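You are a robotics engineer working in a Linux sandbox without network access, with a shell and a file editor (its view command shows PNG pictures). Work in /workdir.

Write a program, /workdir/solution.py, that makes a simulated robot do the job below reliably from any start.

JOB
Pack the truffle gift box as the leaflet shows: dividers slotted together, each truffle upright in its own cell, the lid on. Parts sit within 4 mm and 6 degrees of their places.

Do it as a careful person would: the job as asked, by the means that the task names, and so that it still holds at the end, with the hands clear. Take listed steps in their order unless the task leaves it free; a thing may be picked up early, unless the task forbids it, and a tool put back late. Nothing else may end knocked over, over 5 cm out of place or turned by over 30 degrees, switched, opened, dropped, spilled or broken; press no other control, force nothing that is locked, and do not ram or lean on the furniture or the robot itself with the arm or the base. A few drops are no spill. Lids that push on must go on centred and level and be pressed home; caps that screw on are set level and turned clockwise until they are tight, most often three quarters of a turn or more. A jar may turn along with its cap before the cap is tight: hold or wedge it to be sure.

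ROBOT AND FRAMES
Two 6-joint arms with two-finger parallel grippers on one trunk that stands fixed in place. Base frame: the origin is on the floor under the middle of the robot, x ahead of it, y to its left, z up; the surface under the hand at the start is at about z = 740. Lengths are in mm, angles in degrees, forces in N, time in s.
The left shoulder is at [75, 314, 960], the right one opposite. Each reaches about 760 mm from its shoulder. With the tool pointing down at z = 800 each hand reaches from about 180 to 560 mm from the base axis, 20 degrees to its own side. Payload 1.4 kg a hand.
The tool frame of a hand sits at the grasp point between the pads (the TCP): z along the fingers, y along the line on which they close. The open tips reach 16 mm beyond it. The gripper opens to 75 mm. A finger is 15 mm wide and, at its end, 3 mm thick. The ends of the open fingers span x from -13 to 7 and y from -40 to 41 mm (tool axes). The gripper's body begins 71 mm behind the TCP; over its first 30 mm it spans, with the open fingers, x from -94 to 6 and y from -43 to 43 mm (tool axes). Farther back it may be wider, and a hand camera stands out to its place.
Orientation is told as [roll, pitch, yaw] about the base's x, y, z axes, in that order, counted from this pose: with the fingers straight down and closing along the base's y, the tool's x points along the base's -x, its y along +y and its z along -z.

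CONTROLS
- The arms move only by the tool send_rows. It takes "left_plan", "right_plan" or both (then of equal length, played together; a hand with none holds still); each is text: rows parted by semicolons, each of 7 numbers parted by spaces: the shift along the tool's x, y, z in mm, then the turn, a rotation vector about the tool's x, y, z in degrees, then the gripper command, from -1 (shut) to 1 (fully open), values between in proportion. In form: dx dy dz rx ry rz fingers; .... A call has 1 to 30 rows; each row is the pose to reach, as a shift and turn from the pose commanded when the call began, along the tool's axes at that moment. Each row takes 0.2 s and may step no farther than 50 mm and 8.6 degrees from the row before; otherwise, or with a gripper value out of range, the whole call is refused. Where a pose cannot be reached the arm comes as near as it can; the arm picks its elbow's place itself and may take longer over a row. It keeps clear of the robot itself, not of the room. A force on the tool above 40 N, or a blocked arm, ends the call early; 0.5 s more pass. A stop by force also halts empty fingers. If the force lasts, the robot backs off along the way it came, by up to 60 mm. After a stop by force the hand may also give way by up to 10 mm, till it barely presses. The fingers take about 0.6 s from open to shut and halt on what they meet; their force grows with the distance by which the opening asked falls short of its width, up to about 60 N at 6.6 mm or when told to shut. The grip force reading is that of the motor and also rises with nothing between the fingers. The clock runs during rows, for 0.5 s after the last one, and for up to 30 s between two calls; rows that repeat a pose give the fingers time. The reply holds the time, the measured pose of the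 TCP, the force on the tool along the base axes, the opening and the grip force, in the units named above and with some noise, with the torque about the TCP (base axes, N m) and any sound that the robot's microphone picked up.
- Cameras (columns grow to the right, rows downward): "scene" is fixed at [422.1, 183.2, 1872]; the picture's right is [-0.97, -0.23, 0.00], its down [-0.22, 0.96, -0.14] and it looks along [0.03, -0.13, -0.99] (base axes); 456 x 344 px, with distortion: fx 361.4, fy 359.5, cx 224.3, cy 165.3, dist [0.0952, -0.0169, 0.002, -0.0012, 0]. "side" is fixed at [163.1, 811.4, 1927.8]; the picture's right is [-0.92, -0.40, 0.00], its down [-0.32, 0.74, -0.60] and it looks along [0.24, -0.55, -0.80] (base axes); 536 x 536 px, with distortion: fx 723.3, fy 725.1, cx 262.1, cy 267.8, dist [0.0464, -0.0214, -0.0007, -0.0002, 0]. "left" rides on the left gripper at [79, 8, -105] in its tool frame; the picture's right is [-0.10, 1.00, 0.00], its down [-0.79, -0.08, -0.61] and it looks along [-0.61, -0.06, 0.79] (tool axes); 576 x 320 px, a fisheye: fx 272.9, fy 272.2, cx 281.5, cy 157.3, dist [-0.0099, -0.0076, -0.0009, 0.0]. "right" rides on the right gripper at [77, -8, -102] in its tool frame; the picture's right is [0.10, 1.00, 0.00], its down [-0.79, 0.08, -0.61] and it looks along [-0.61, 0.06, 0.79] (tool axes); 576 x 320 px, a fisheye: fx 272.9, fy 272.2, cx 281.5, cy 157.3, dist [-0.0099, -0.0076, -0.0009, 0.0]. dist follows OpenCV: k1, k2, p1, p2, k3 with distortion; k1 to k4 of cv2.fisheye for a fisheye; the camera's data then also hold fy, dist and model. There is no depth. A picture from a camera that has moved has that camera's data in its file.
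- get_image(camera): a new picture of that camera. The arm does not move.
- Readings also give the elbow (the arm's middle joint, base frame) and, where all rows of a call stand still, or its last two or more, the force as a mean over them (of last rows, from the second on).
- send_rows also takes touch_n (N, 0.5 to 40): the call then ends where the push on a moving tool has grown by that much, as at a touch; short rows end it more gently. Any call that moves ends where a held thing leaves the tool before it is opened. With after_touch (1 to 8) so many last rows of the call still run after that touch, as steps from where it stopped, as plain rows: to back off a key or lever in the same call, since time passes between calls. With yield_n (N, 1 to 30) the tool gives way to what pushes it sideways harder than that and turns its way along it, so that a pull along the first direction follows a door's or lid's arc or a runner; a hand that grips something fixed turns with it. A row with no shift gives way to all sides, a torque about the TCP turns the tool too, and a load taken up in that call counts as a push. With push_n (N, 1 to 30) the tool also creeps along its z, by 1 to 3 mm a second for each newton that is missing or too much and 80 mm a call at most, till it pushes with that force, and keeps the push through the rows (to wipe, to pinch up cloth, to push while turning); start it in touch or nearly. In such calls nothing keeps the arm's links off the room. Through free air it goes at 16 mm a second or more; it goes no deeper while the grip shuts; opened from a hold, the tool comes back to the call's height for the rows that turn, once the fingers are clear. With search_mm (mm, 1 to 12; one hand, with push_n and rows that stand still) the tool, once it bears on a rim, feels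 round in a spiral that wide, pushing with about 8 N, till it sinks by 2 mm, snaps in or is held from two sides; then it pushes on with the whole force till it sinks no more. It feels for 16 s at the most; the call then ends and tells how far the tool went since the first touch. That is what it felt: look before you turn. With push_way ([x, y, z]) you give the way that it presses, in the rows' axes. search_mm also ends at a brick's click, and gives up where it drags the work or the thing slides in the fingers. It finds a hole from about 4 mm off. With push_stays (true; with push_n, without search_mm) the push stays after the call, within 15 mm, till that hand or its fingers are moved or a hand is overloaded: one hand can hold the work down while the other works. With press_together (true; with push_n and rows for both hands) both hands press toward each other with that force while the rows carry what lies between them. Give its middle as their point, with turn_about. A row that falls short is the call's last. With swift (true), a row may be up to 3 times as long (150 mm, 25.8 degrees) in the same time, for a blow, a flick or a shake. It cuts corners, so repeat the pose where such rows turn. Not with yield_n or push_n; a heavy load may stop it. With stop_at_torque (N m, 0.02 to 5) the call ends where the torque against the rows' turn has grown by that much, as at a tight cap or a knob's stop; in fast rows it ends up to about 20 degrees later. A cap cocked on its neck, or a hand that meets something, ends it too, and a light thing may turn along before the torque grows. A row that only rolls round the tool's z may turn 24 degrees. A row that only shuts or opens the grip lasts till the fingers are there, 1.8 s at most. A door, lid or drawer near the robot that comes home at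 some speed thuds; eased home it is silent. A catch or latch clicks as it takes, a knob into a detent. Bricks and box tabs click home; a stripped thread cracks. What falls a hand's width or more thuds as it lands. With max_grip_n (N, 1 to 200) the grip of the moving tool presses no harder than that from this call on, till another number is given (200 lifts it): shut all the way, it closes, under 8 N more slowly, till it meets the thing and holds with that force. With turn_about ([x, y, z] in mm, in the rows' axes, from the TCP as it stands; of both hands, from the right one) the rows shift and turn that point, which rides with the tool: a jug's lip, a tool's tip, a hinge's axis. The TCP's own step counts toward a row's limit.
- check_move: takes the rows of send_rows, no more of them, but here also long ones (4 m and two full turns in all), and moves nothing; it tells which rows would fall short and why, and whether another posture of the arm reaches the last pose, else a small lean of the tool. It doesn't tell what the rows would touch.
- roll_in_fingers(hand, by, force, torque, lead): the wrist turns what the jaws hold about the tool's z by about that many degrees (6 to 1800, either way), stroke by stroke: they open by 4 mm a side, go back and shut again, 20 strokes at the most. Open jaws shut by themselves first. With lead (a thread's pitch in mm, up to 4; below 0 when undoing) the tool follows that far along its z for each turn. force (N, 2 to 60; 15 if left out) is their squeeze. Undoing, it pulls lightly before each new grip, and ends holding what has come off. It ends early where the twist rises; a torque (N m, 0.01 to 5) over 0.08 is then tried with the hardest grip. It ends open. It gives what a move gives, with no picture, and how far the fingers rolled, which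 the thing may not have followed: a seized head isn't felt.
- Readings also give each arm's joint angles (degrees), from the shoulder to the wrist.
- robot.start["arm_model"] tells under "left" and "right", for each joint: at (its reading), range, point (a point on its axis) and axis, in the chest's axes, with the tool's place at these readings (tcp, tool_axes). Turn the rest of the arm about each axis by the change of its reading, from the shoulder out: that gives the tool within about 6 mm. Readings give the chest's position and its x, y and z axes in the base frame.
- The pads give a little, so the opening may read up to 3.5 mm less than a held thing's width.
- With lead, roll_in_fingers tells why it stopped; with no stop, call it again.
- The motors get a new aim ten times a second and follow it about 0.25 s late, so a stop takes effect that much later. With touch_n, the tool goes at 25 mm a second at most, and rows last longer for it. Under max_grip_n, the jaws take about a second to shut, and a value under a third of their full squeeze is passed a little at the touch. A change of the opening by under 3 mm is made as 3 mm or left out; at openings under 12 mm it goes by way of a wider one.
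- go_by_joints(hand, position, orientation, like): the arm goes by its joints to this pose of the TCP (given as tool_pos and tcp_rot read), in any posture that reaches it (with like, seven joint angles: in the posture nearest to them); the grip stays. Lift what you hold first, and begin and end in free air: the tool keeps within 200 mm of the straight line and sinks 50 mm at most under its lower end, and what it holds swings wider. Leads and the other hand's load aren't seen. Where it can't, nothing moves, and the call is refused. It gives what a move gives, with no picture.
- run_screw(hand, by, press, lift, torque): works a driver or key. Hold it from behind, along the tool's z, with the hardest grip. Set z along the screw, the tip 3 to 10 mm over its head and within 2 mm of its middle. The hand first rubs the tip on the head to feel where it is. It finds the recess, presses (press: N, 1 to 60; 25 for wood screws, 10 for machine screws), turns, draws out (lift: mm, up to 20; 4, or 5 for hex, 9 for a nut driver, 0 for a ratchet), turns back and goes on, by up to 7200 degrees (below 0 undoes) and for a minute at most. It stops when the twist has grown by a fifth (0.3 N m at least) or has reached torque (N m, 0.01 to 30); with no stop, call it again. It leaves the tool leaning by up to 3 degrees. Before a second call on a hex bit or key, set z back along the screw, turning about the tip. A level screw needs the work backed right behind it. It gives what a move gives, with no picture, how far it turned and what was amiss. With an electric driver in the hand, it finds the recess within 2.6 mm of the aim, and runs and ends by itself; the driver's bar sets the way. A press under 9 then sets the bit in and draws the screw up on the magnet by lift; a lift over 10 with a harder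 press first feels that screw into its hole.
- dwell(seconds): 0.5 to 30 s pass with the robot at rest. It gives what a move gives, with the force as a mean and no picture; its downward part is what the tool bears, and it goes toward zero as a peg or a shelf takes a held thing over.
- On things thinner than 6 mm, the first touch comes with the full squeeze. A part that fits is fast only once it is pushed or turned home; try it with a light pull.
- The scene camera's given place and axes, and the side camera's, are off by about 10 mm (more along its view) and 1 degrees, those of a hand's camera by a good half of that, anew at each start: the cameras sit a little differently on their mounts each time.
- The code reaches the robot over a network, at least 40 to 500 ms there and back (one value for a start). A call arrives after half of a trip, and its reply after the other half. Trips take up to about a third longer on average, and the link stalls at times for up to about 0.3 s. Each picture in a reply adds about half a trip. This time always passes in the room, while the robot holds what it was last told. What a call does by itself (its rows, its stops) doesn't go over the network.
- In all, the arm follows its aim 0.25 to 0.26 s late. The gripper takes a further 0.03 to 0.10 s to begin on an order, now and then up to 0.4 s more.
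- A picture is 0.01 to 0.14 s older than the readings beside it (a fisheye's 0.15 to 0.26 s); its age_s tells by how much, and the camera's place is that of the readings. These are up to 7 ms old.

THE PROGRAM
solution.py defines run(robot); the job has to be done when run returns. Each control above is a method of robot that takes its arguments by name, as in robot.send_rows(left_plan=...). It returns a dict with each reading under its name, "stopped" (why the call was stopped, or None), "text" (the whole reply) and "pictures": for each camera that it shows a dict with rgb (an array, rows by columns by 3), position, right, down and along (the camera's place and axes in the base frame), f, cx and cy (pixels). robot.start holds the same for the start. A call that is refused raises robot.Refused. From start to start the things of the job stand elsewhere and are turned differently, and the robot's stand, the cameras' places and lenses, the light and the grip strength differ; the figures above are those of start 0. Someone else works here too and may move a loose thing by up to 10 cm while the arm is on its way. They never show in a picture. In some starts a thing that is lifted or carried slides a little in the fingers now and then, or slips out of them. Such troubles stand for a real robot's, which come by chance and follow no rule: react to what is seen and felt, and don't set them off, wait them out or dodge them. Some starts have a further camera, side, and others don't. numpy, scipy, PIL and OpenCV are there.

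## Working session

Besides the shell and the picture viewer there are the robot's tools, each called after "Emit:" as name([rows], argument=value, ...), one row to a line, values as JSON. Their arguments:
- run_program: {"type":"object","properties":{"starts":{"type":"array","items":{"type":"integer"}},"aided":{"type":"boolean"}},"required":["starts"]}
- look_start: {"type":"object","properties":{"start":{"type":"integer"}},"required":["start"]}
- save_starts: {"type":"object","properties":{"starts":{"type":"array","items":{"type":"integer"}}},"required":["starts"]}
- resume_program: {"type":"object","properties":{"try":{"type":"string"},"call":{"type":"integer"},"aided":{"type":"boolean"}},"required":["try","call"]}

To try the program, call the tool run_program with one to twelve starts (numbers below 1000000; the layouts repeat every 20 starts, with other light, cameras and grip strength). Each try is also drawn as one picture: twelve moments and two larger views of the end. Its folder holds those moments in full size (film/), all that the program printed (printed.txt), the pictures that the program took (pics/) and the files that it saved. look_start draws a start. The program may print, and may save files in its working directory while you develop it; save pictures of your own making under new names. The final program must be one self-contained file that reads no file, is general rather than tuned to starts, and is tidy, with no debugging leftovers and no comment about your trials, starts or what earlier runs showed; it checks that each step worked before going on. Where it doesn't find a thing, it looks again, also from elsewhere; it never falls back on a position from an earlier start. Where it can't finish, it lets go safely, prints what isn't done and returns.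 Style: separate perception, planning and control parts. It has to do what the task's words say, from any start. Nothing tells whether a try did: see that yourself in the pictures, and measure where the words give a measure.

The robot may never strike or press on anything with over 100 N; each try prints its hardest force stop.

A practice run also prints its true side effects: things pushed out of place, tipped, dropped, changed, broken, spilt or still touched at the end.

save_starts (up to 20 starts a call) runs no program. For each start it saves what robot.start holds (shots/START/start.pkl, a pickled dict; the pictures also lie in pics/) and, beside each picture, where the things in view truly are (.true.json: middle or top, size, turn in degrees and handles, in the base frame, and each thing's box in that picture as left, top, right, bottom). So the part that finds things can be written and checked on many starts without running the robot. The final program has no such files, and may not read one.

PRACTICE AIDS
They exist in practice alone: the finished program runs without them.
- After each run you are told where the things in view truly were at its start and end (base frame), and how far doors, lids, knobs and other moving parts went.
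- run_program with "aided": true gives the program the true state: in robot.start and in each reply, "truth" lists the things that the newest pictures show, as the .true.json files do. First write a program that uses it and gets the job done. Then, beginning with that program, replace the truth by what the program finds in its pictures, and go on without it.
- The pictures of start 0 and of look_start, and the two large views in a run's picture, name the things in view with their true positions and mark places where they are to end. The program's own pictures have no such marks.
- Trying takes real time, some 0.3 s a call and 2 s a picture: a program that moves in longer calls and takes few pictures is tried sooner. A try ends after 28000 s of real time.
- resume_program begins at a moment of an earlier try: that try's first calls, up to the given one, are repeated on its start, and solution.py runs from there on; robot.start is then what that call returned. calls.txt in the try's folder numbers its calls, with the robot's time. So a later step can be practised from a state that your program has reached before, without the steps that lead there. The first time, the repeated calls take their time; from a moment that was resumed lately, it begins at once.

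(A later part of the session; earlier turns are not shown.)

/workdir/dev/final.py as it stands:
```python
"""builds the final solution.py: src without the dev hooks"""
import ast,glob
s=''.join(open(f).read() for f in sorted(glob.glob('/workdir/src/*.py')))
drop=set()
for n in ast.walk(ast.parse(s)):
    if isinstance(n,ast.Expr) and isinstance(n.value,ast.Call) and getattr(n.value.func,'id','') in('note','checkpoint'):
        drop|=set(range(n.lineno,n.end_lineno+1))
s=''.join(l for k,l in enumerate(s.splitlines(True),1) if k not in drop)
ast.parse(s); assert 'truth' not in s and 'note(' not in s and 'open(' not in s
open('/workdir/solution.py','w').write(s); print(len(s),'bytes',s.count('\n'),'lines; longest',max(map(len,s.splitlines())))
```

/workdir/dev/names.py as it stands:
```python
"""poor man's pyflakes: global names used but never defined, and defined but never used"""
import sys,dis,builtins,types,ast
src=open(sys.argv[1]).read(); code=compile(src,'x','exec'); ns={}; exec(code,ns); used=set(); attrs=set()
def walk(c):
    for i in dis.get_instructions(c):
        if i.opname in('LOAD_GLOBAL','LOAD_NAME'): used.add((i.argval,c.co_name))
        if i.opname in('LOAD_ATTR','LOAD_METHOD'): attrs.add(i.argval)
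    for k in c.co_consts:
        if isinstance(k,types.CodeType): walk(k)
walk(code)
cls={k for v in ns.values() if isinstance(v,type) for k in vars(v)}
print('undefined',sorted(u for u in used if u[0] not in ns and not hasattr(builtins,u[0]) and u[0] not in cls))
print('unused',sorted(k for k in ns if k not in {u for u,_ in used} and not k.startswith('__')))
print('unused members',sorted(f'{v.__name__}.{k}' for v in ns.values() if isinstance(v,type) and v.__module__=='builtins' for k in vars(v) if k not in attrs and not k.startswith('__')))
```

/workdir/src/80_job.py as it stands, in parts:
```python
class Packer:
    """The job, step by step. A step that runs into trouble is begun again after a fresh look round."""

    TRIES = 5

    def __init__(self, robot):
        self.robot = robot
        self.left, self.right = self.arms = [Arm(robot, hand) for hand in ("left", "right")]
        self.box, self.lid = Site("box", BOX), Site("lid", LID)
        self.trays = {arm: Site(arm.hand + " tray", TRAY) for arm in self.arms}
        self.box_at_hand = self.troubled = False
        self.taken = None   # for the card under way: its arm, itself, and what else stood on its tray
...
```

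```bash
cd /workdir && cat src/70_skills.py
```

```text
def wake(arm):
    """Parks the arm and finds how its camera sits."""
    with suppress(Trouble):
        arm.swing_to(parking_pose(arm.side))
    for yaw in (0, -25, 25):
        arm.move(parking_pose(arm.side) @ turn(z=yaw * arm.side))
        shots = []
        for opening in (20, 45, Arm.OPEN):
            arm.fingers(opening)
            shots.append((arm.eye.picture(), arm.opening))
        if arm.eye.fit_mount(shots):
            break


def find(arm, site):
    """Looks for the box or the lid where it is thought to be and where it last was, from one side after the other."""
    arm.attend(site)
    guesses = [site.pose] + [T for T in [site.last_seen] if T is not None and apart(T, site.pose) > 40]
    for ahead, aside, height, yaw in ((-80, 0, 110, 0), (-110, 50, 160, -20), (-110, -50, 160, 20)):
        for site.pose in (T for T in guesses if T[1, 3] * arm.side > -170):
            arm.move(viewpoint(arm, site.pose, ahead, aside, height, yaw, 20), opening=Arm.OPEN)
            if arm.eye.look(site, (UNKNOWN, FAR), least=0.55):
                return
    raise Trouble("can't find the " + site.name)


def hover_over(arm, site, plan_grip, heights, opening):
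    """Comes down over a site, looking at each height, and plans anew if it has been shifted. Returns the grip."""
    for _ in range(4):
        grip = plan_grip()
        for height in heights:
            arm.move(shift(z=height) @ site.pose @ grip, opening=opening)
            arm.see(site)
            if apart(arm.pose, site.pose @ grip) > 15:
                break
        else:
            return grip
    raise Trouble("the looks at the %s don't agree" % site.name)


def fetch_box(arm, box):
    """Draws the box to the work place by an end wall."""
    end = inverse(box.pose) @ facing(box.pose, 90 * arm.side)
    depth, opening = (9, 14) if box.things else (12, 30)
    grip = hover_over(arm, box, lambda: end @ wall_grip(arm, box.pose @ end, depth), (45, 18), opening)
    arm.move(box.pose @ grip, step=15, touching=True)
    arm.fingers(2.5, rest=4)
    box.pose = flat_pose(*WORK_PLACE, TABLE_Z, 90 * arm.side) @ inverse(end)
    arm.move(shift(z=1) @ box.pose @ grip, step=15, touching=True)
    arm.fingers(min(opening, 20))
    arm.move(shift(z=50) @ arm.pose)


def calibrate(arm, box):
    """Learns the arm's errors by looking at the box from three sides."""
    sightings = []
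    arm.attend(box)
    for ahead, aside, height, yaw in ((-60, 0, 110, 0), (-20, 55, 90, -35), (-20, -55, 90, 35)):
        arm.move(viewpoint(arm, box.pose, ahead, aside, height, yaw), opening=Arm.OPEN)
        arm.see(box, *((NEAR, UNKNOWN) if sightings else (UNKNOWN, FAR)))
        sightings.append((arm.read_pose, inverse(arm.pose) @ box.pose))
        if not arm.eye.learn(box, sightings):
            arm.set_errors(np.zeros(3), np.zeros(3))
            raise Trouble("the looks at the box don't agree")


def look_round(arm, site, stances, spot=np.eye(4)):
    """Views of a spot in the site's frame, posed in that frame."""
    views = []
    arm.attend(site)
    for ahead, aside, height, yaw in stances:
        arm.move(viewpoint(arm, site.pose @ spot, ahead, aside, height + spot[2, 3], yaw), opening=Arm.OPEN)
        view = arm.eye.look(site, [(*spread, 1.5, 0.4) for spread in ((4, 1) if views else (18, 2.5), (35, 6))])
        views += [view] if view else []
    if not views:
        raise Trouble("can't find the " + site.name)
    return views


def next_stances(tray):
    tray.surveys += 1
    return ROUND_TRAY + SURVEY_SHIFTS[(tray.surveys - 1) % len(SURVEY_SHIFTS)]


def survey(arm, tray, box, lid):
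    """Finds the dividers and the truffles on the tray and next to it."""
    tray.earlier, tray.things = tray.truffles or tray.earlier, []
    views = look_round(arm, tray, next_stances(tray))
    survey_tray(tray, views, box, lid)
    arm.eye.grey = views[0].grey
    note("survey", tell(tray))


def seek_card(arm, tray, box, kind):
    """Finds a card that was lost on its way from the tray to the box; returns it and the site that it is near."""
    for site, stances in ((tray, next_stances(tray)), (box, ROUND_BOX)):
        middle = spot_card(site, without_cards(look_round(arm, site, stances), site, (tray, box)))
        if middle is not None:
            views = without_cards(look_round(arm, site, ROUND_CARD, middle), site, (tray, box))
            card = find_dropped(views, kind, middle, parts_of((tray, box), site.pose))
            if card:
                note("sought", (site.pose @ card.place @ shift(z=11))[:3, 3], heading(site.pose @ card.place), float(lean_of(card.place)), truth(kind, site.pose @ card.place))
                return site, card
    raise Trouble("can't find the lost " + kind)


def aim_at(arm, site, thing, grip, heights, opening):
    """Comes down over a thing, looking at each height; grip is the tool's pose in the thing's frame."""
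    arm.attend(site)
    for height in heights:
        for _ in range(3):
            arm.move(shift(z=height) @ site.pose @ thing.place @ grip, opening=opening)
            if site.fit(thing, [arm.see(site, NEAR)], (4, 3, 1)) < 0.45:
                raise Trouble("lost sight of the " + thing.kind)
            if apart(arm.pose, site.pose @ thing.place @ grip) < 3 + height / 8:
                break


def pull_tray(arm, tray, wanted):
    """Draws the tray near by a divider, till the hand can take all of them upright."""
    def reach_with(card, way, spare):
        return arm.reaches(shift(-way, 0, 60) @ tray.pose @ card.place @ card_pinch(card.shape), spare)

    cards = sorted((thing for thing in tray.things if isinstance(thing.shape, Divider)), key=tray.distance)
    for card in cards:
        card.place = facing_on(tray, card.place, -45 * arm.side)
    if reach_with(wanted, 0, 8):
        return
    way = next((way for way in range(0, 200, 10) if reach_with(cards[-1], way, 22)), None)
    if way is None:
        raise Trouble("can't reach the " + wanted.kind)
    start = tray.pose @ cards[0].place
    hook = inverse(start) @ least_lean(arm, lambda roll: card_grip(start, depth=11, roll=roll * arm.side))
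    aim_at(arm, tray, cards[0], hook, (70, 25), 18)
    start = tray.pose @ cards[0].place
    tray.home = tray.pose if tray.home is None else tray.home
    arm.move(start @ hook, step=15)
    # The wrist bends under the pull and would lift the card, so the path sinks.
    end = card_grip(shift(-way - 35, -8 * arm.side) @ start, depth=20)
    arm.move(shift(-30, 0, -8) @ start @ hook, end, step=10, touching=True)
    slack = shift(6) @ card_grip(flat_pose(*arm.pose[:2, 3], start[2, 3], heading(start)), depth=18)
    arm.move(slack, step=10, touching=True)
    tray.pose = shift(*(arm.pose[:2, 3] - start[:2, 3]) + (3, 0)) @ tray.pose
    arm.rise(45)
    arm.see(tray, (8, 3, 2, 0.5))
    note("pulled", tray.pose[:3, 3], heading(tray.pose), truth("long"))


def return_tray(arm, tray):
    """Pushes the tray back to where it stood, with a fingertip on each side of its near edge's middle."""
    arm.attend(tray)
    for _ in range(4):
        arm.move(viewpoint(arm, tray.pose, -125, 0, 130), opening=Arm.OPEN)
        arm.see(tray, (10, 4, 1.5, 0.4))
        note("pushed", tray.pose[:3, 3], heading(tray.pose), tray.home[:3, 3], heading(tray.home))
        if apart(tray.pose, tray.home) < 30:
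            return
        edge = (-TRAY_SIZE[0], 0, 2)
        start, end = facing(tray.pose, 0) @ tips_at(edge), facing(tray.home, 0) @ tips_at(edge, pitch=10)
        arm.move(shift(-14, 0, 70) @ start, shift(-14, 0, 20) @ start)
        arm.move(shift(-14) @ start, shift(15) @ start, shift(25) @ end, step=10, touching=True)
        tray.pose = shift(*(arm.pose[:2, 3] - start[:2, 3])) @ tray.pose
        arm.move(shift(-20) @ arm.pose, shift(-20, 0, 70) @ arm.pose)
    raise Trouble("the %s doesn't slide back" % tray.name)


def see_box(arm, box, **options):
    """The two arms' errors differ, so this allows more than the box is fetched to."""
    view = arm.see(box, **options)
    if not at_work_place(box, 70, 22):
        raise Trouble("the box has moved")
    return view


def offset(arm, box, place, **options):
    """Looks how far the load is from a place in the box, along that place's axes."""
    miss = untwist(inverse(place) @ arm.eye.hand_in(see_box(arm, box, **options)) @ arm.load.held)
    note("offset", miss, truth("box"), truth(arm.load.kind, box.pose @ place))
    return miss


def check_grip(arm):
    """A thick load has gone if the fingers shut; a pinched one if the grip stays slack, also one step narrower."""
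    load = arm.load
    for remedy in (arm.move, arm.nudge):
        if arm.pinching and arm.grip_force < SLACK:
            remedy()
    gone = arm.grip_force < SLACK if arm.pinching else arm.opening < 16
    arm.load = None if gone else load
    if gone:
        raise Trouble("the %s isn't in the fingers" % load.kind)


def check_load(arm, view):
    """Finds whether the load is still in the fingers, and how it lies there now."""
    load = arm.load
    if load.shape in UPRIGHT.values():
        held = arm.eye.card_in_hand(view, load.shape, load.held)
        if held is None:
            arm.load = None
            raise Trouble("the %s isn't in the fingers" % load.kind)
    else:
        check_grip(arm)
        held = arm.eye.in_hand(view, TRUFFLE, load.held, (2, 0.3, 2, 0.01, 0.01, 0.01)) if load.shape is TRUFFLE else None
    load.held = load.held if held is None else held


def put_back(arm):
    """Sets the load down where it was taken from."""
    site = arm.load.source
    arm.attend(site)
    down = arm.carrying_to(site.pose @ arm.load.place)
    arm.move(at_height(arm.pose, TABLE_Z + 110), at_height(down, TABLE_Z + 110), touching=True)
    arm.move(down, step=10, touching=True)
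    arm.let_go(arm.opening + 8)
    arm.rise(60, step=15)


def straddle_card(arm, site, card):
    """Sets the fingers astride a card's top. If it leans, they lean part of the way, and their closing does the rest."""
    card.place = facing_on(site, card.place, -45 * arm.side)
    roll = pinch_roll(arm, card.shape, site.pose @ card.place)
    grip = card_pinch(card.shape, roll)
    aim_at(arm, site, card, grip, (45, 14), 14 + 0.4 * abs(roll))
    arm.settle(site.pose @ card.place @ grip, within=1.2)
    error = untwist(inverse(site.pose @ card.place) @ arm.pose @ inverse(grip))
    card.held = inverse(twist(error * IN_PLANE) @ card_pinch(card.shape))


def take_card(arm, site, card):
    straddle_card(arm, site, card)
    arm.grip(site, card, 30)
    arm.rise(12, step=4, rest=0, touching=True)
    arm.rise(60)


def take_lying_card(arm, site, card, tray, box):
    """Lifts a card by its edges, so lightly that it doesn't buckle. If the fingers don't get down, they try elsewhere."""
    if card.place[2, 1] * arm.side < 0:
        card.place = card.place @ turn(z=180)
    blocked = []
    while True:
        grip, opening = edge_pinch(arm, site, card, box, parts_of((tray, box)), blocked)
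        hover_over(arm, site, lambda: card.place @ grip, (50, 18), opening)
        arm.move(site.pose @ card.place @ grip, step=5, touching=True)
        short = max(arm.pose[2, 3] - arm.goal[2, 3], 0)
        if short < 6:
            break
        blocked.append(grip)
        arm.rise(50)
    arm.rise(short, touching=True)
    card.shape, card.held = Dropped(card.shape), inverse(grip)
    arm.grip(site, card, 4)
    arm.rise(12, step=4, rest=0, touching=True)
    arm.rise(58, step=15)
    check_grip(arm)


def hand_over(giver, taker, box):
    """Turns a card that is held by its edges upright, and passes it to the other hand, which takes it by its faces."""
    giver.attend(box)
    grip = inverse(giver.load.held)
    giver.move(meeting_place(giver, box, 90, 160) @ grip, meeting_pose(giver, box, grip), step=20)
    check_grip(giver)
    air = Site("air", AIR)
    air.pose = shift(z=TABLE_Z)
    middle = inverse(air.pose) @ giver.pose @ giver.load.held @ shift(z=CARD_HEIGHT / 2)
    taker.attend(box)
    card = find_dropped(look_round(taker, air, ROUND_CARD, middle), giver.load.kind, middle, [])
    note("meet", (air.pose @ middle)[:3, 3], card and ((air.pose @ card.place @ shift(z=11))[:3, 3], heading(card.place), float(lean_of(card.place))), truth(giver.load.kind, middle))
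    if not card or abs(lean_of(card.place)) > STEEPEST:
        raise Trouble("lost sight of the " + giver.load.kind)
    straddle_card(taker, air, card)
    with suppress(Trouble):   # the card may turn out of the giver's light grip, which is told as a loss
        taker.shut(30)
    taker.grip(air, card, 30)
    card.source, card.place = giver.load.source, giver.load.place
    giver.let_go(ASTRIDE)
    giver.move(giver.goal @ shift(z=-50), step=15)
    taker.rise(25)
    giver.park()


def carry_over(arm, box, place):
    """Brings the load to a place over the box, also if the box has been shifted; returns the view from there."""
    arm.attend(box)
    for _ in range(3):
        arm.move(arm.carrying_to(box.pose @ place))
        view = see_box(arm, box)
        if apart(arm.pose, arm.carrying_to(box.pose @ place)) < 8:
            return view
    raise Trouble("the looks at the box don't agree")


def level_card(arm, box, rest, press):
    """Stands the card on something flat, so that it turns level in a light grip."""
    card = arm.load
    check_load(arm, carry_over(arm, box, at_height(rest, CLEAR)))
    arm.move(arm.carrying_to(box.pose @ at_height(rest, WINDOW + 12)), arm.carrying_to(box.pose @ shift(z=-press) @ rest),
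             step=10, touching=True, max_grip_n=5)
    believed = arm.eye.hand_in(see_box(arm, box, keep=False)) @ card.held
    slip = untwist(inverse(believed) @ flat_pose(*believed[:2, 3], rest[2, 3], heading(believed)))
    note("level", slip, truth(card.kind, box.pose @ rest))
    if slip[2] < -8:
        raise Trouble("the %s doesn't get down into the box" % card.kind)
    card.held = card.held @ twist(slip * IN_PLANE)
    arm.fingers(0, rest=2, max_grip_n=60)
    arm.move(arm.carrying_to(box.pose @ at_height(rest, WINDOW + 2)), step=10)
    see_box(arm, box)


def skew(card, miss):
    """How far the card's worse end is off its line."""
    return abs(miss[1]) + card.shape.half * abs(np.radians(miss[5]))


def line_up_card(arm, box, hover):
    """Turns the card straight between the walls, which centre it lengthwise, and brings it over its slots.

    Each correction ends on the way down, so that the joints' friction acts as it will in the slots.
    Returns False if the card has come to rest on something.
    """
    card, goal = arm.load, arm.carrying_to(box.pose @ hover)
    arm.move(shift(z=2) @ goal, step=7, rest=0, touching=True)
    for _ in range(5):
        arm.move(shift(z=6) @ goal, goal, step=7, touching=True)
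        miss = offset(arm, box, hover)
        if miss[2] > 2 and arm.force[2] > 6:
            return False
        card.held = card.held @ shift(np.clip(miss[0], -1, 1) - miss[0])
        if skew(card, miss) < 1.0 and miss[2] < 2:
            break
        goal = arm.steered_to(arm.carrying_to(box.pose @ hover))
    return True


def regrip_card(arm, box, place, height):
    """Takes a new hold of a card that stands in its slots, this far above its place. It may drop meanwhile."""
    grip = card_pinch(arm.load.shape)
    arm.move(shift(z=1) @ arm.pose, touching=True)
    arm.fingers(12)
    arm.settle(box.pose @ shift(z=height / 3) @ place @ grip, within=1.5, tries=2)
    arm.shut(30)
    arm.load.held = inverse(grip)


def slot_card(arm, box, place):
    """Lowers the card and tells whether it is home. It is pushed only lightly, since it wedges in the box if it tilts.

    If it has slid in the fingers, these may be what keeps it from going home.
    """
    card = arm.load
    arm.sink(HOVER - BOX_WALL + 9)
    miss = offset(arm, box, place, keep=False)
    if 2 < miss[2] < 8:
        arm.rise(-miss[2] - 2, step=3, touching=True)
        miss = offset(arm, box, place, keep=False)
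    if skew(card, miss) > 3.5:
        return False
    if 3 <= miss[2] < CARD_HEIGHT - 3.5 and np.linalg.norm((card_pinch(card.shape) @ card.held)[:3, 3]) > 5:
        regrip_card(arm, box, place, miss[2])
    return miss[2] < 3


def set_card(arm, box, place):
    card = arm.load
    for press, aside in ((10, 0), (6, 0), (6, -1), (6, 1), (6, -2), (6, 2)):
        level_card(arm, box, card_rest(card.shape, place), press)
        hover = at_height(place, HOVER) @ shift(y=aside)
        if line_up_card(arm, box, hover) and slot_card(arm, box, place):
            break
        arm.move(*(arm.carrying_to(box.pose @ at_height(hover, z)) for z in (WINDOW, CLEAR)), step=8, touching=True)
    else:
        raise Trouble("the %s doesn't go home" % card.kind)
    arm.let_go(16)
    arm.rise(50)
    if not find_seated(box, look_into(arm, box), card.kind, place):
        raise Trouble("the %s isn't in its slots" % card.kind)


def take_truffle(arm, tray, truffle, cell):
    grip = truffle_grip(cell)
    truffle.place = inverse(tray.pose) @ facing_arm(arm, tray.pose @ truffle.place)
    aim_at(arm, tray, truffle, grip, (30,), AROUND)
    for _ in range(3):
        arm.move(tray.pose @ truffle.place @ grip, step=10)
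        view = arm.see(tray, NEAR)
        if tray.fit(truffle, [view]) < 0.45:
            raise Trouble("lost sight of the " + truffle.kind)
        miss = difference(inverse(truffle.place) @ arm.eye.hand_in(view), grip)
        note("reach", miss)
        if np.all(np.abs(miss[:3]) < (2.0, 2.5, 1.3)):
            break
    else:
        if np.any(np.abs(miss[:3]) > 4):
            raise Trouble("can't get at the " + truffle.kind)
    truffle.held = centred(inverse(arm.eye.hand_in(view)) @ truffle.place, Truffle.CENTRE)
    arm.grip(tray, truffle)
    arm.rise(60, step=15, rest=0, touching=True)
    check_grip(arm)


def steer(arm, box, tool, within, tries):
    """Works the tool to a pose in the box's frame, by sight."""
    for _ in range(tries):
        miss = difference(arm.eye.hand_in(see_box(arm, box)), tool)
        note("steer", miss)
        if np.hypot(*miss[:2]) < within and -2.5 < miss[2] < 1.3:
            break
        if arm.force[2] > 6:
            raise Trouble("the %s hand doesn't get into the cell" % arm.hand)
        arm.move(arm.steered_to(box.pose @ tool), step=5, touching=True)


def enter_cell(arm, box, tool):
    """Lowers the tool to a pose in the box's frame, with a stop above the dividers."""
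    arm.settle(box.pose @ shift(z=12) @ tool, within=1.5, tries=2)
    steer(arm, box, shift(z=12) @ tool, 2.0, 2)
    arm.move(arm.steered_to(box.pose @ tool), step=6, touching=True)
    steer(arm, box, tool, 1.1, 3)


def set_truffle(arm, box, place):
    """Stands the truffle in its cell. The fingers narrow on their way out, so that they can't take the dividers along."""
    truffle = arm.load
    check_load(arm, carry_over(arm, box, shift(z=48) @ place))
    enter_cell(arm, box, place @ shift(*RELEASE) @ inverse(truffle.held))
    check_grip(arm)
    arm.let_go(IN_CELL)
    truffle.place = place
    box.things.append(truffle)
    arm.rise(13, step=5, touching=True)
    arm.fingers(IN_CELL - 5, rest=2)
    arm.rise(32, step=16)
    view = see_box(arm, box)
    if box.fit(truffle, [view], (3, 3, 1)) < 0.55 or not flavour(box, [view], truffle):
        check_cell(box, look_into(arm, box), place)
    if truffle not in box.things:
        raise Trouble("the %s isn't in its cell" % truffle.kind)
    note("placed", untwist(inverse(place) @ truffle.place)[:2], 1.2, truth("box"), truth(truffle.kind, box.pose @ place))


def centre_truffle(arm, box, truffle, cell):
    tool, opening = centring_pinch(arm, box, truffle, cell)
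    arm.attend(box)
    arm.move(at_height(arm.goal, max(arm.goal[2, 3], TABLE_Z + 80)), box.pose @ shift(z=40) @ tool, opening=IN_CELL)
    see_box(arm, box)
    enter_cell(arm, box, tool)
    with suppress(Trouble):   # the fingers may ride over its top, which is told as a loss
        arm.fingers(opening, rest=5, max_grip_n=GENTLE)
    arm.fingers(opening + 7)
    arm.rise(40, step=10)
    box.fit(truffle, [see_box(arm, box)], (3, 3, 1))
    note("centred", truffle.place[:2, 3] - cell[:2, 3], truth(truffle.kind, box.pose @ cell))


def look_into(arm, box, viewpoints=INTO_CELLS):
    views = []
    arm.attend(box)
    for stance in viewpoints:
        arm.move(viewpoint(arm, box.pose, *stance), opening=Arm.OPEN)
        views.append(see_box(arm, box))
    return views


def take_stray(arm, site, truffle, grip):
    """Takes a truffle from wherever it lies. The hand goes by the truffle alone, since the site may be out of view."""
    spot = Site(truffle.kind, truffle.shape)
    spot.pose = site.pose @ truffle.place
    covers = [(shape, inverse(spot.pose) @ T) for shape, T in obstacles([site], spot.pose)]
    arm.attend(site)
    arm.attend(spot)
    arm.move(at_height(arm.goal, max(arm.goal[2, 3], TABLE_Z + 110)), shift(z=75) @ spot.pose @ grip, opening=AROUND - 3)
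    for height, spread in ((45, 8), (22, 4), (0, 3)):
        arm.settle(shift(z=height) @ spot.pose @ grip, within=1.5, tries=2)
        arm.see(spot, (spread, 0.001, 1.5, 0.001), covers=covers)
    arm.settle(spot.pose @ grip, within=1.2, tries=2)
    note("stray", spot.pose[:3, 3], truth("truffle", spot.pose))
    arm.grip(site, truffle)
    arm.rise(60, step=15, rest=0, touching=True)


def take_out(arm, box, truffle, cell):
    """Takes a truffle from a cell, where there is room for the fingers only once it is in the middle."""
    if apart(truffle.place, cell) > 2:
        centre_truffle(arm, box, truffle, cell)
    tool = cell @ truffle_grip(cell)
    arm.attend(box)
    arm.move(at_height(arm.goal, max(arm.goal[2, 3], TABLE_Z + 80)), box.pose @ shift(z=45) @ tool)
    arm.fingers(AROUND, max_grip_n=200)
    arm.fingers(PINCH + STEP - (1 if truffle.shape is TRUFFLE else 0))   # one step short of a hold; a lying one is wider
    see_box(arm, box)
    enter_cell(arm, box, shift(z=RELEASE[2]) @ tool)
    arm.sink(6)
    note("out", difference(arm.eye.hand_in(see_box(arm, box, keep=False)), tool), arm.force, truth("truffle", box.pose @ cell))
    arm.grip(box, truffle)
    arm.rise(15, step=4, rest=0, touching=True)
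    arm.rise(45, step=15, rest=0, touching=True)


def rescue(arm, site, truffle, tray, sites):
    """Stands a stray truffle on a free spot of the tray, as nearly upright as one grip allows."""
    parts = obstacles(sites, site.pose @ truffle.place)
    cell = next((place for _, place in TRUFFLES if site.shape is BOX and in_cell(truffle, place)), None)
    if cell is None:
        grip, last_grip = righting_grips(arm, site.pose @ truffle.place, truffle.shape.axis, parts)
    else:
        cell = facing_on(site, cell, -45 * arm.side)
        last_grip = truffle_grip(cell)
    spot = free_spot(arm, tray, last_grip, parts)
    if cell is None:
        take_stray(arm, site, truffle, grip)
    else:
        take_out(arm, site, truffle, cell)
    truffle.kind, truffle.source, truffle.place, truffle.held = "stray truffle", tray, shift(z=1) @ spot, inverse(last_grip)
    check_grip(arm)
    put_back(arm)
    tray.things.append(truffle)
    note("rescued", truth("truffle", tray.pose @ spot))


def take_lid(arm, site):
    site.pose = facing(site.pose, 90)
    site.home = site.pose if site.home is None else site.home
    arm.attend(site)
    grip = hover_over(arm, site, lambda: knob_grip(arm, (site.pose, site.home)), (35,), 48)
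    arm.move(shift(z=20) @ site.pose @ grip)
    arm.settle(site.pose @ grip, within=1.5)
    hand = arm.eye.hand_in(arm.see(site, NEAR, keep=False))
    note("knob", difference(hand, grip))
    lid = Thing("lid", LID, np.eye(4))
    lid.held = centred(inverse(hand), (0, 0, KNOB_FOOT))
    arm.grip(site, lid, 45)
    arm.rise(24, step=6, rest=0, touching=True)
    arm.move(shift(-130, 0, 78) @ arm.goal, step=15)
    check_grip(arm)


def watch_box(arm, box):
    arm.park()
    arm.attend(box)
    arm.move(watching_pose(arm, box), opening=Arm.OPEN)


def match_arms(arm, watcher, box):
    """Corrects the arm so that it reckons the box to be where the watching arm does."""
    arm.attend(box)
    arm.move(at_height(arm.goal, max(arm.goal[2, 3], TABLE_Z + 105)), lidding_pose(box), opening=Arm.OPEN)
    hand = arm.eye.hand_in(see_box(arm, box))
    see_box(watcher, box)
    note("match", difference(box.pose @ hand, arm.pose))
    arm.correct(difference(box.pose @ hand, arm.pose))


def see_lid(watcher, box, guess, spread=(2, 2, 2, 1, 1, 1)):
    """The lid's pose in the box's frame."""
    view = watcher.see(box, (2, 0.7, 0.3, 0.1), covers=[(LID, guess)], least=0.3)
    hand = watcher.eye.hand_in(view)
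    seen = watcher.eye.in_hand(view, LID, inverse(hand) @ guess, spread, (14, 14, 5, 2, 2, 2))
    if seen is None:
        raise Trouble("lost sight of the lid")
    note("lid", untwist(hand @ seen), truth("box"), truth("lid"))
    return hand @ seen


def is_seated(lid, seat):
    miss = untwist(inverse(seat) @ lid)
    return np.hypot(*miss[:2]) < 3.5 and miss[2] < 2.8 and np.hypot(*miss[3:5]) < 1.3 and abs(miss[5]) < 2.5


def is_closed(watcher, box):
    with suppress(Trouble):
        return is_seated(see_lid(watcher, box, lid_seat(box)), lid_seat(box))
    return False


def set_lid(arm, watcher, box):
    """Puts the lid on and presses it home, guided by the other hand's camera."""
    def moved(lid, goal, spread=(2, 2, 2, 1, 1, 1), touching=False):
        before = arm.pose
        if touching:
            arm.move(goal, step=3, touching=True)
        else:
            arm.settle(goal, within=0.5)
        check_grip(arm)
        return see_lid(watcher, box, inverse(box.pose) @ arm.pose @ inverse(before) @ box.pose @ lid, spread)

    seat = lid_seat(box)
    arm.attend(box)
    arm.move(*(arm.carrying_to(box.pose @ shift(z=z) @ seat) for z in (75, 25)), step=25)
    check_grip(arm)
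    lid = see_lid(watcher, box, shift(z=25) @ seat, (5, 5, 5, 3, 3, 3))
    for aside in ((0, 0), (0, 1), (-1, 0), (1, -1), (0, -1), (1, 0)):
        above = seat @ shift(*aside, LID_SKIRT + 4) @ shift(*LID_LEAD)
        for _ in range(4):
            lid = moved(lid, box.pose @ above @ inverse(box.pose @ lid) @ arm.pose)
            miss = untwist(inverse(above) @ lid)
            if np.abs(miss[:2]).max() + 1.5 * abs(miss[5]) < 0.8:
                break
        lid = moved(lid, shift(z=-LID_SKIRT - 8 - miss[2]) @ arm.goal, (2, 2, 3, 2, 2, 1), touching=True)
        if is_seated(lid, seat):
            break
        lid = moved(lid, shift(z=LID_SKIRT + 10) @ arm.goal, (2, 2, 3, 2, 2, 1), touching=True)
    else:
        raise Trouble("the lid doesn't go on")
    arm.rise(-10, step=3, touching=True)
    arm.rise(11, touching=True)
    arm.let_go(48)
    arm.rise(70, step=15)
    if not is_closed(watcher, box):
        raise Trouble("the lid didn't stay on")


def jolted_truffles(arm, box):
    """Looks through the lid's panes, and returns the truffles that are off their places."""
    lid = Thing("lid", LID_FRAME, lid_seat(box))
    box.things.append(lid)
    try:
        views = look_into(arm, box)
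        seen = [truffle for truffle in box.truffles if box.fit(truffle, views, (3, 3, 1)) > 0.55]
    finally:
        box.things.remove(lid)
    note("through", *["%+.1f,%+.1f" % tuple(t.place[:2, 3] - min((p for _, p in TRUFFLES), key=lambda p: apart(p, t.place))[:2, 3]) for t in seen])
    return [truffle for truffle in seen if min(apart(truffle.place, place) for _, place in TRUFFLES) > JOLTED]
```

```bash
cd /workdir && sed -i 's/    TRIES = 5/    TRIES = 7/' src/80_job.py && python dev/final.py && python dev/names.py solution.py; awk 'length>125' solution.py | wc -l; wc solution.py; grep -n -i -E "note\(|checkpoint|truth|open\(|pickle" solution.py; cp solution.py old/final_096.py; rm -rf old/src_096; cp -r src old/src_096; python -c "import ast;ast.parse(open('solution.py').read())"; diff old/final_080.py solution.py | grep -c '^[<>]'
```

```text
124806 bytes 2725 lines; longest 125
undefined []
unused ['run']
unused members []
0
  2725  15575 124806 solution.py
104
```

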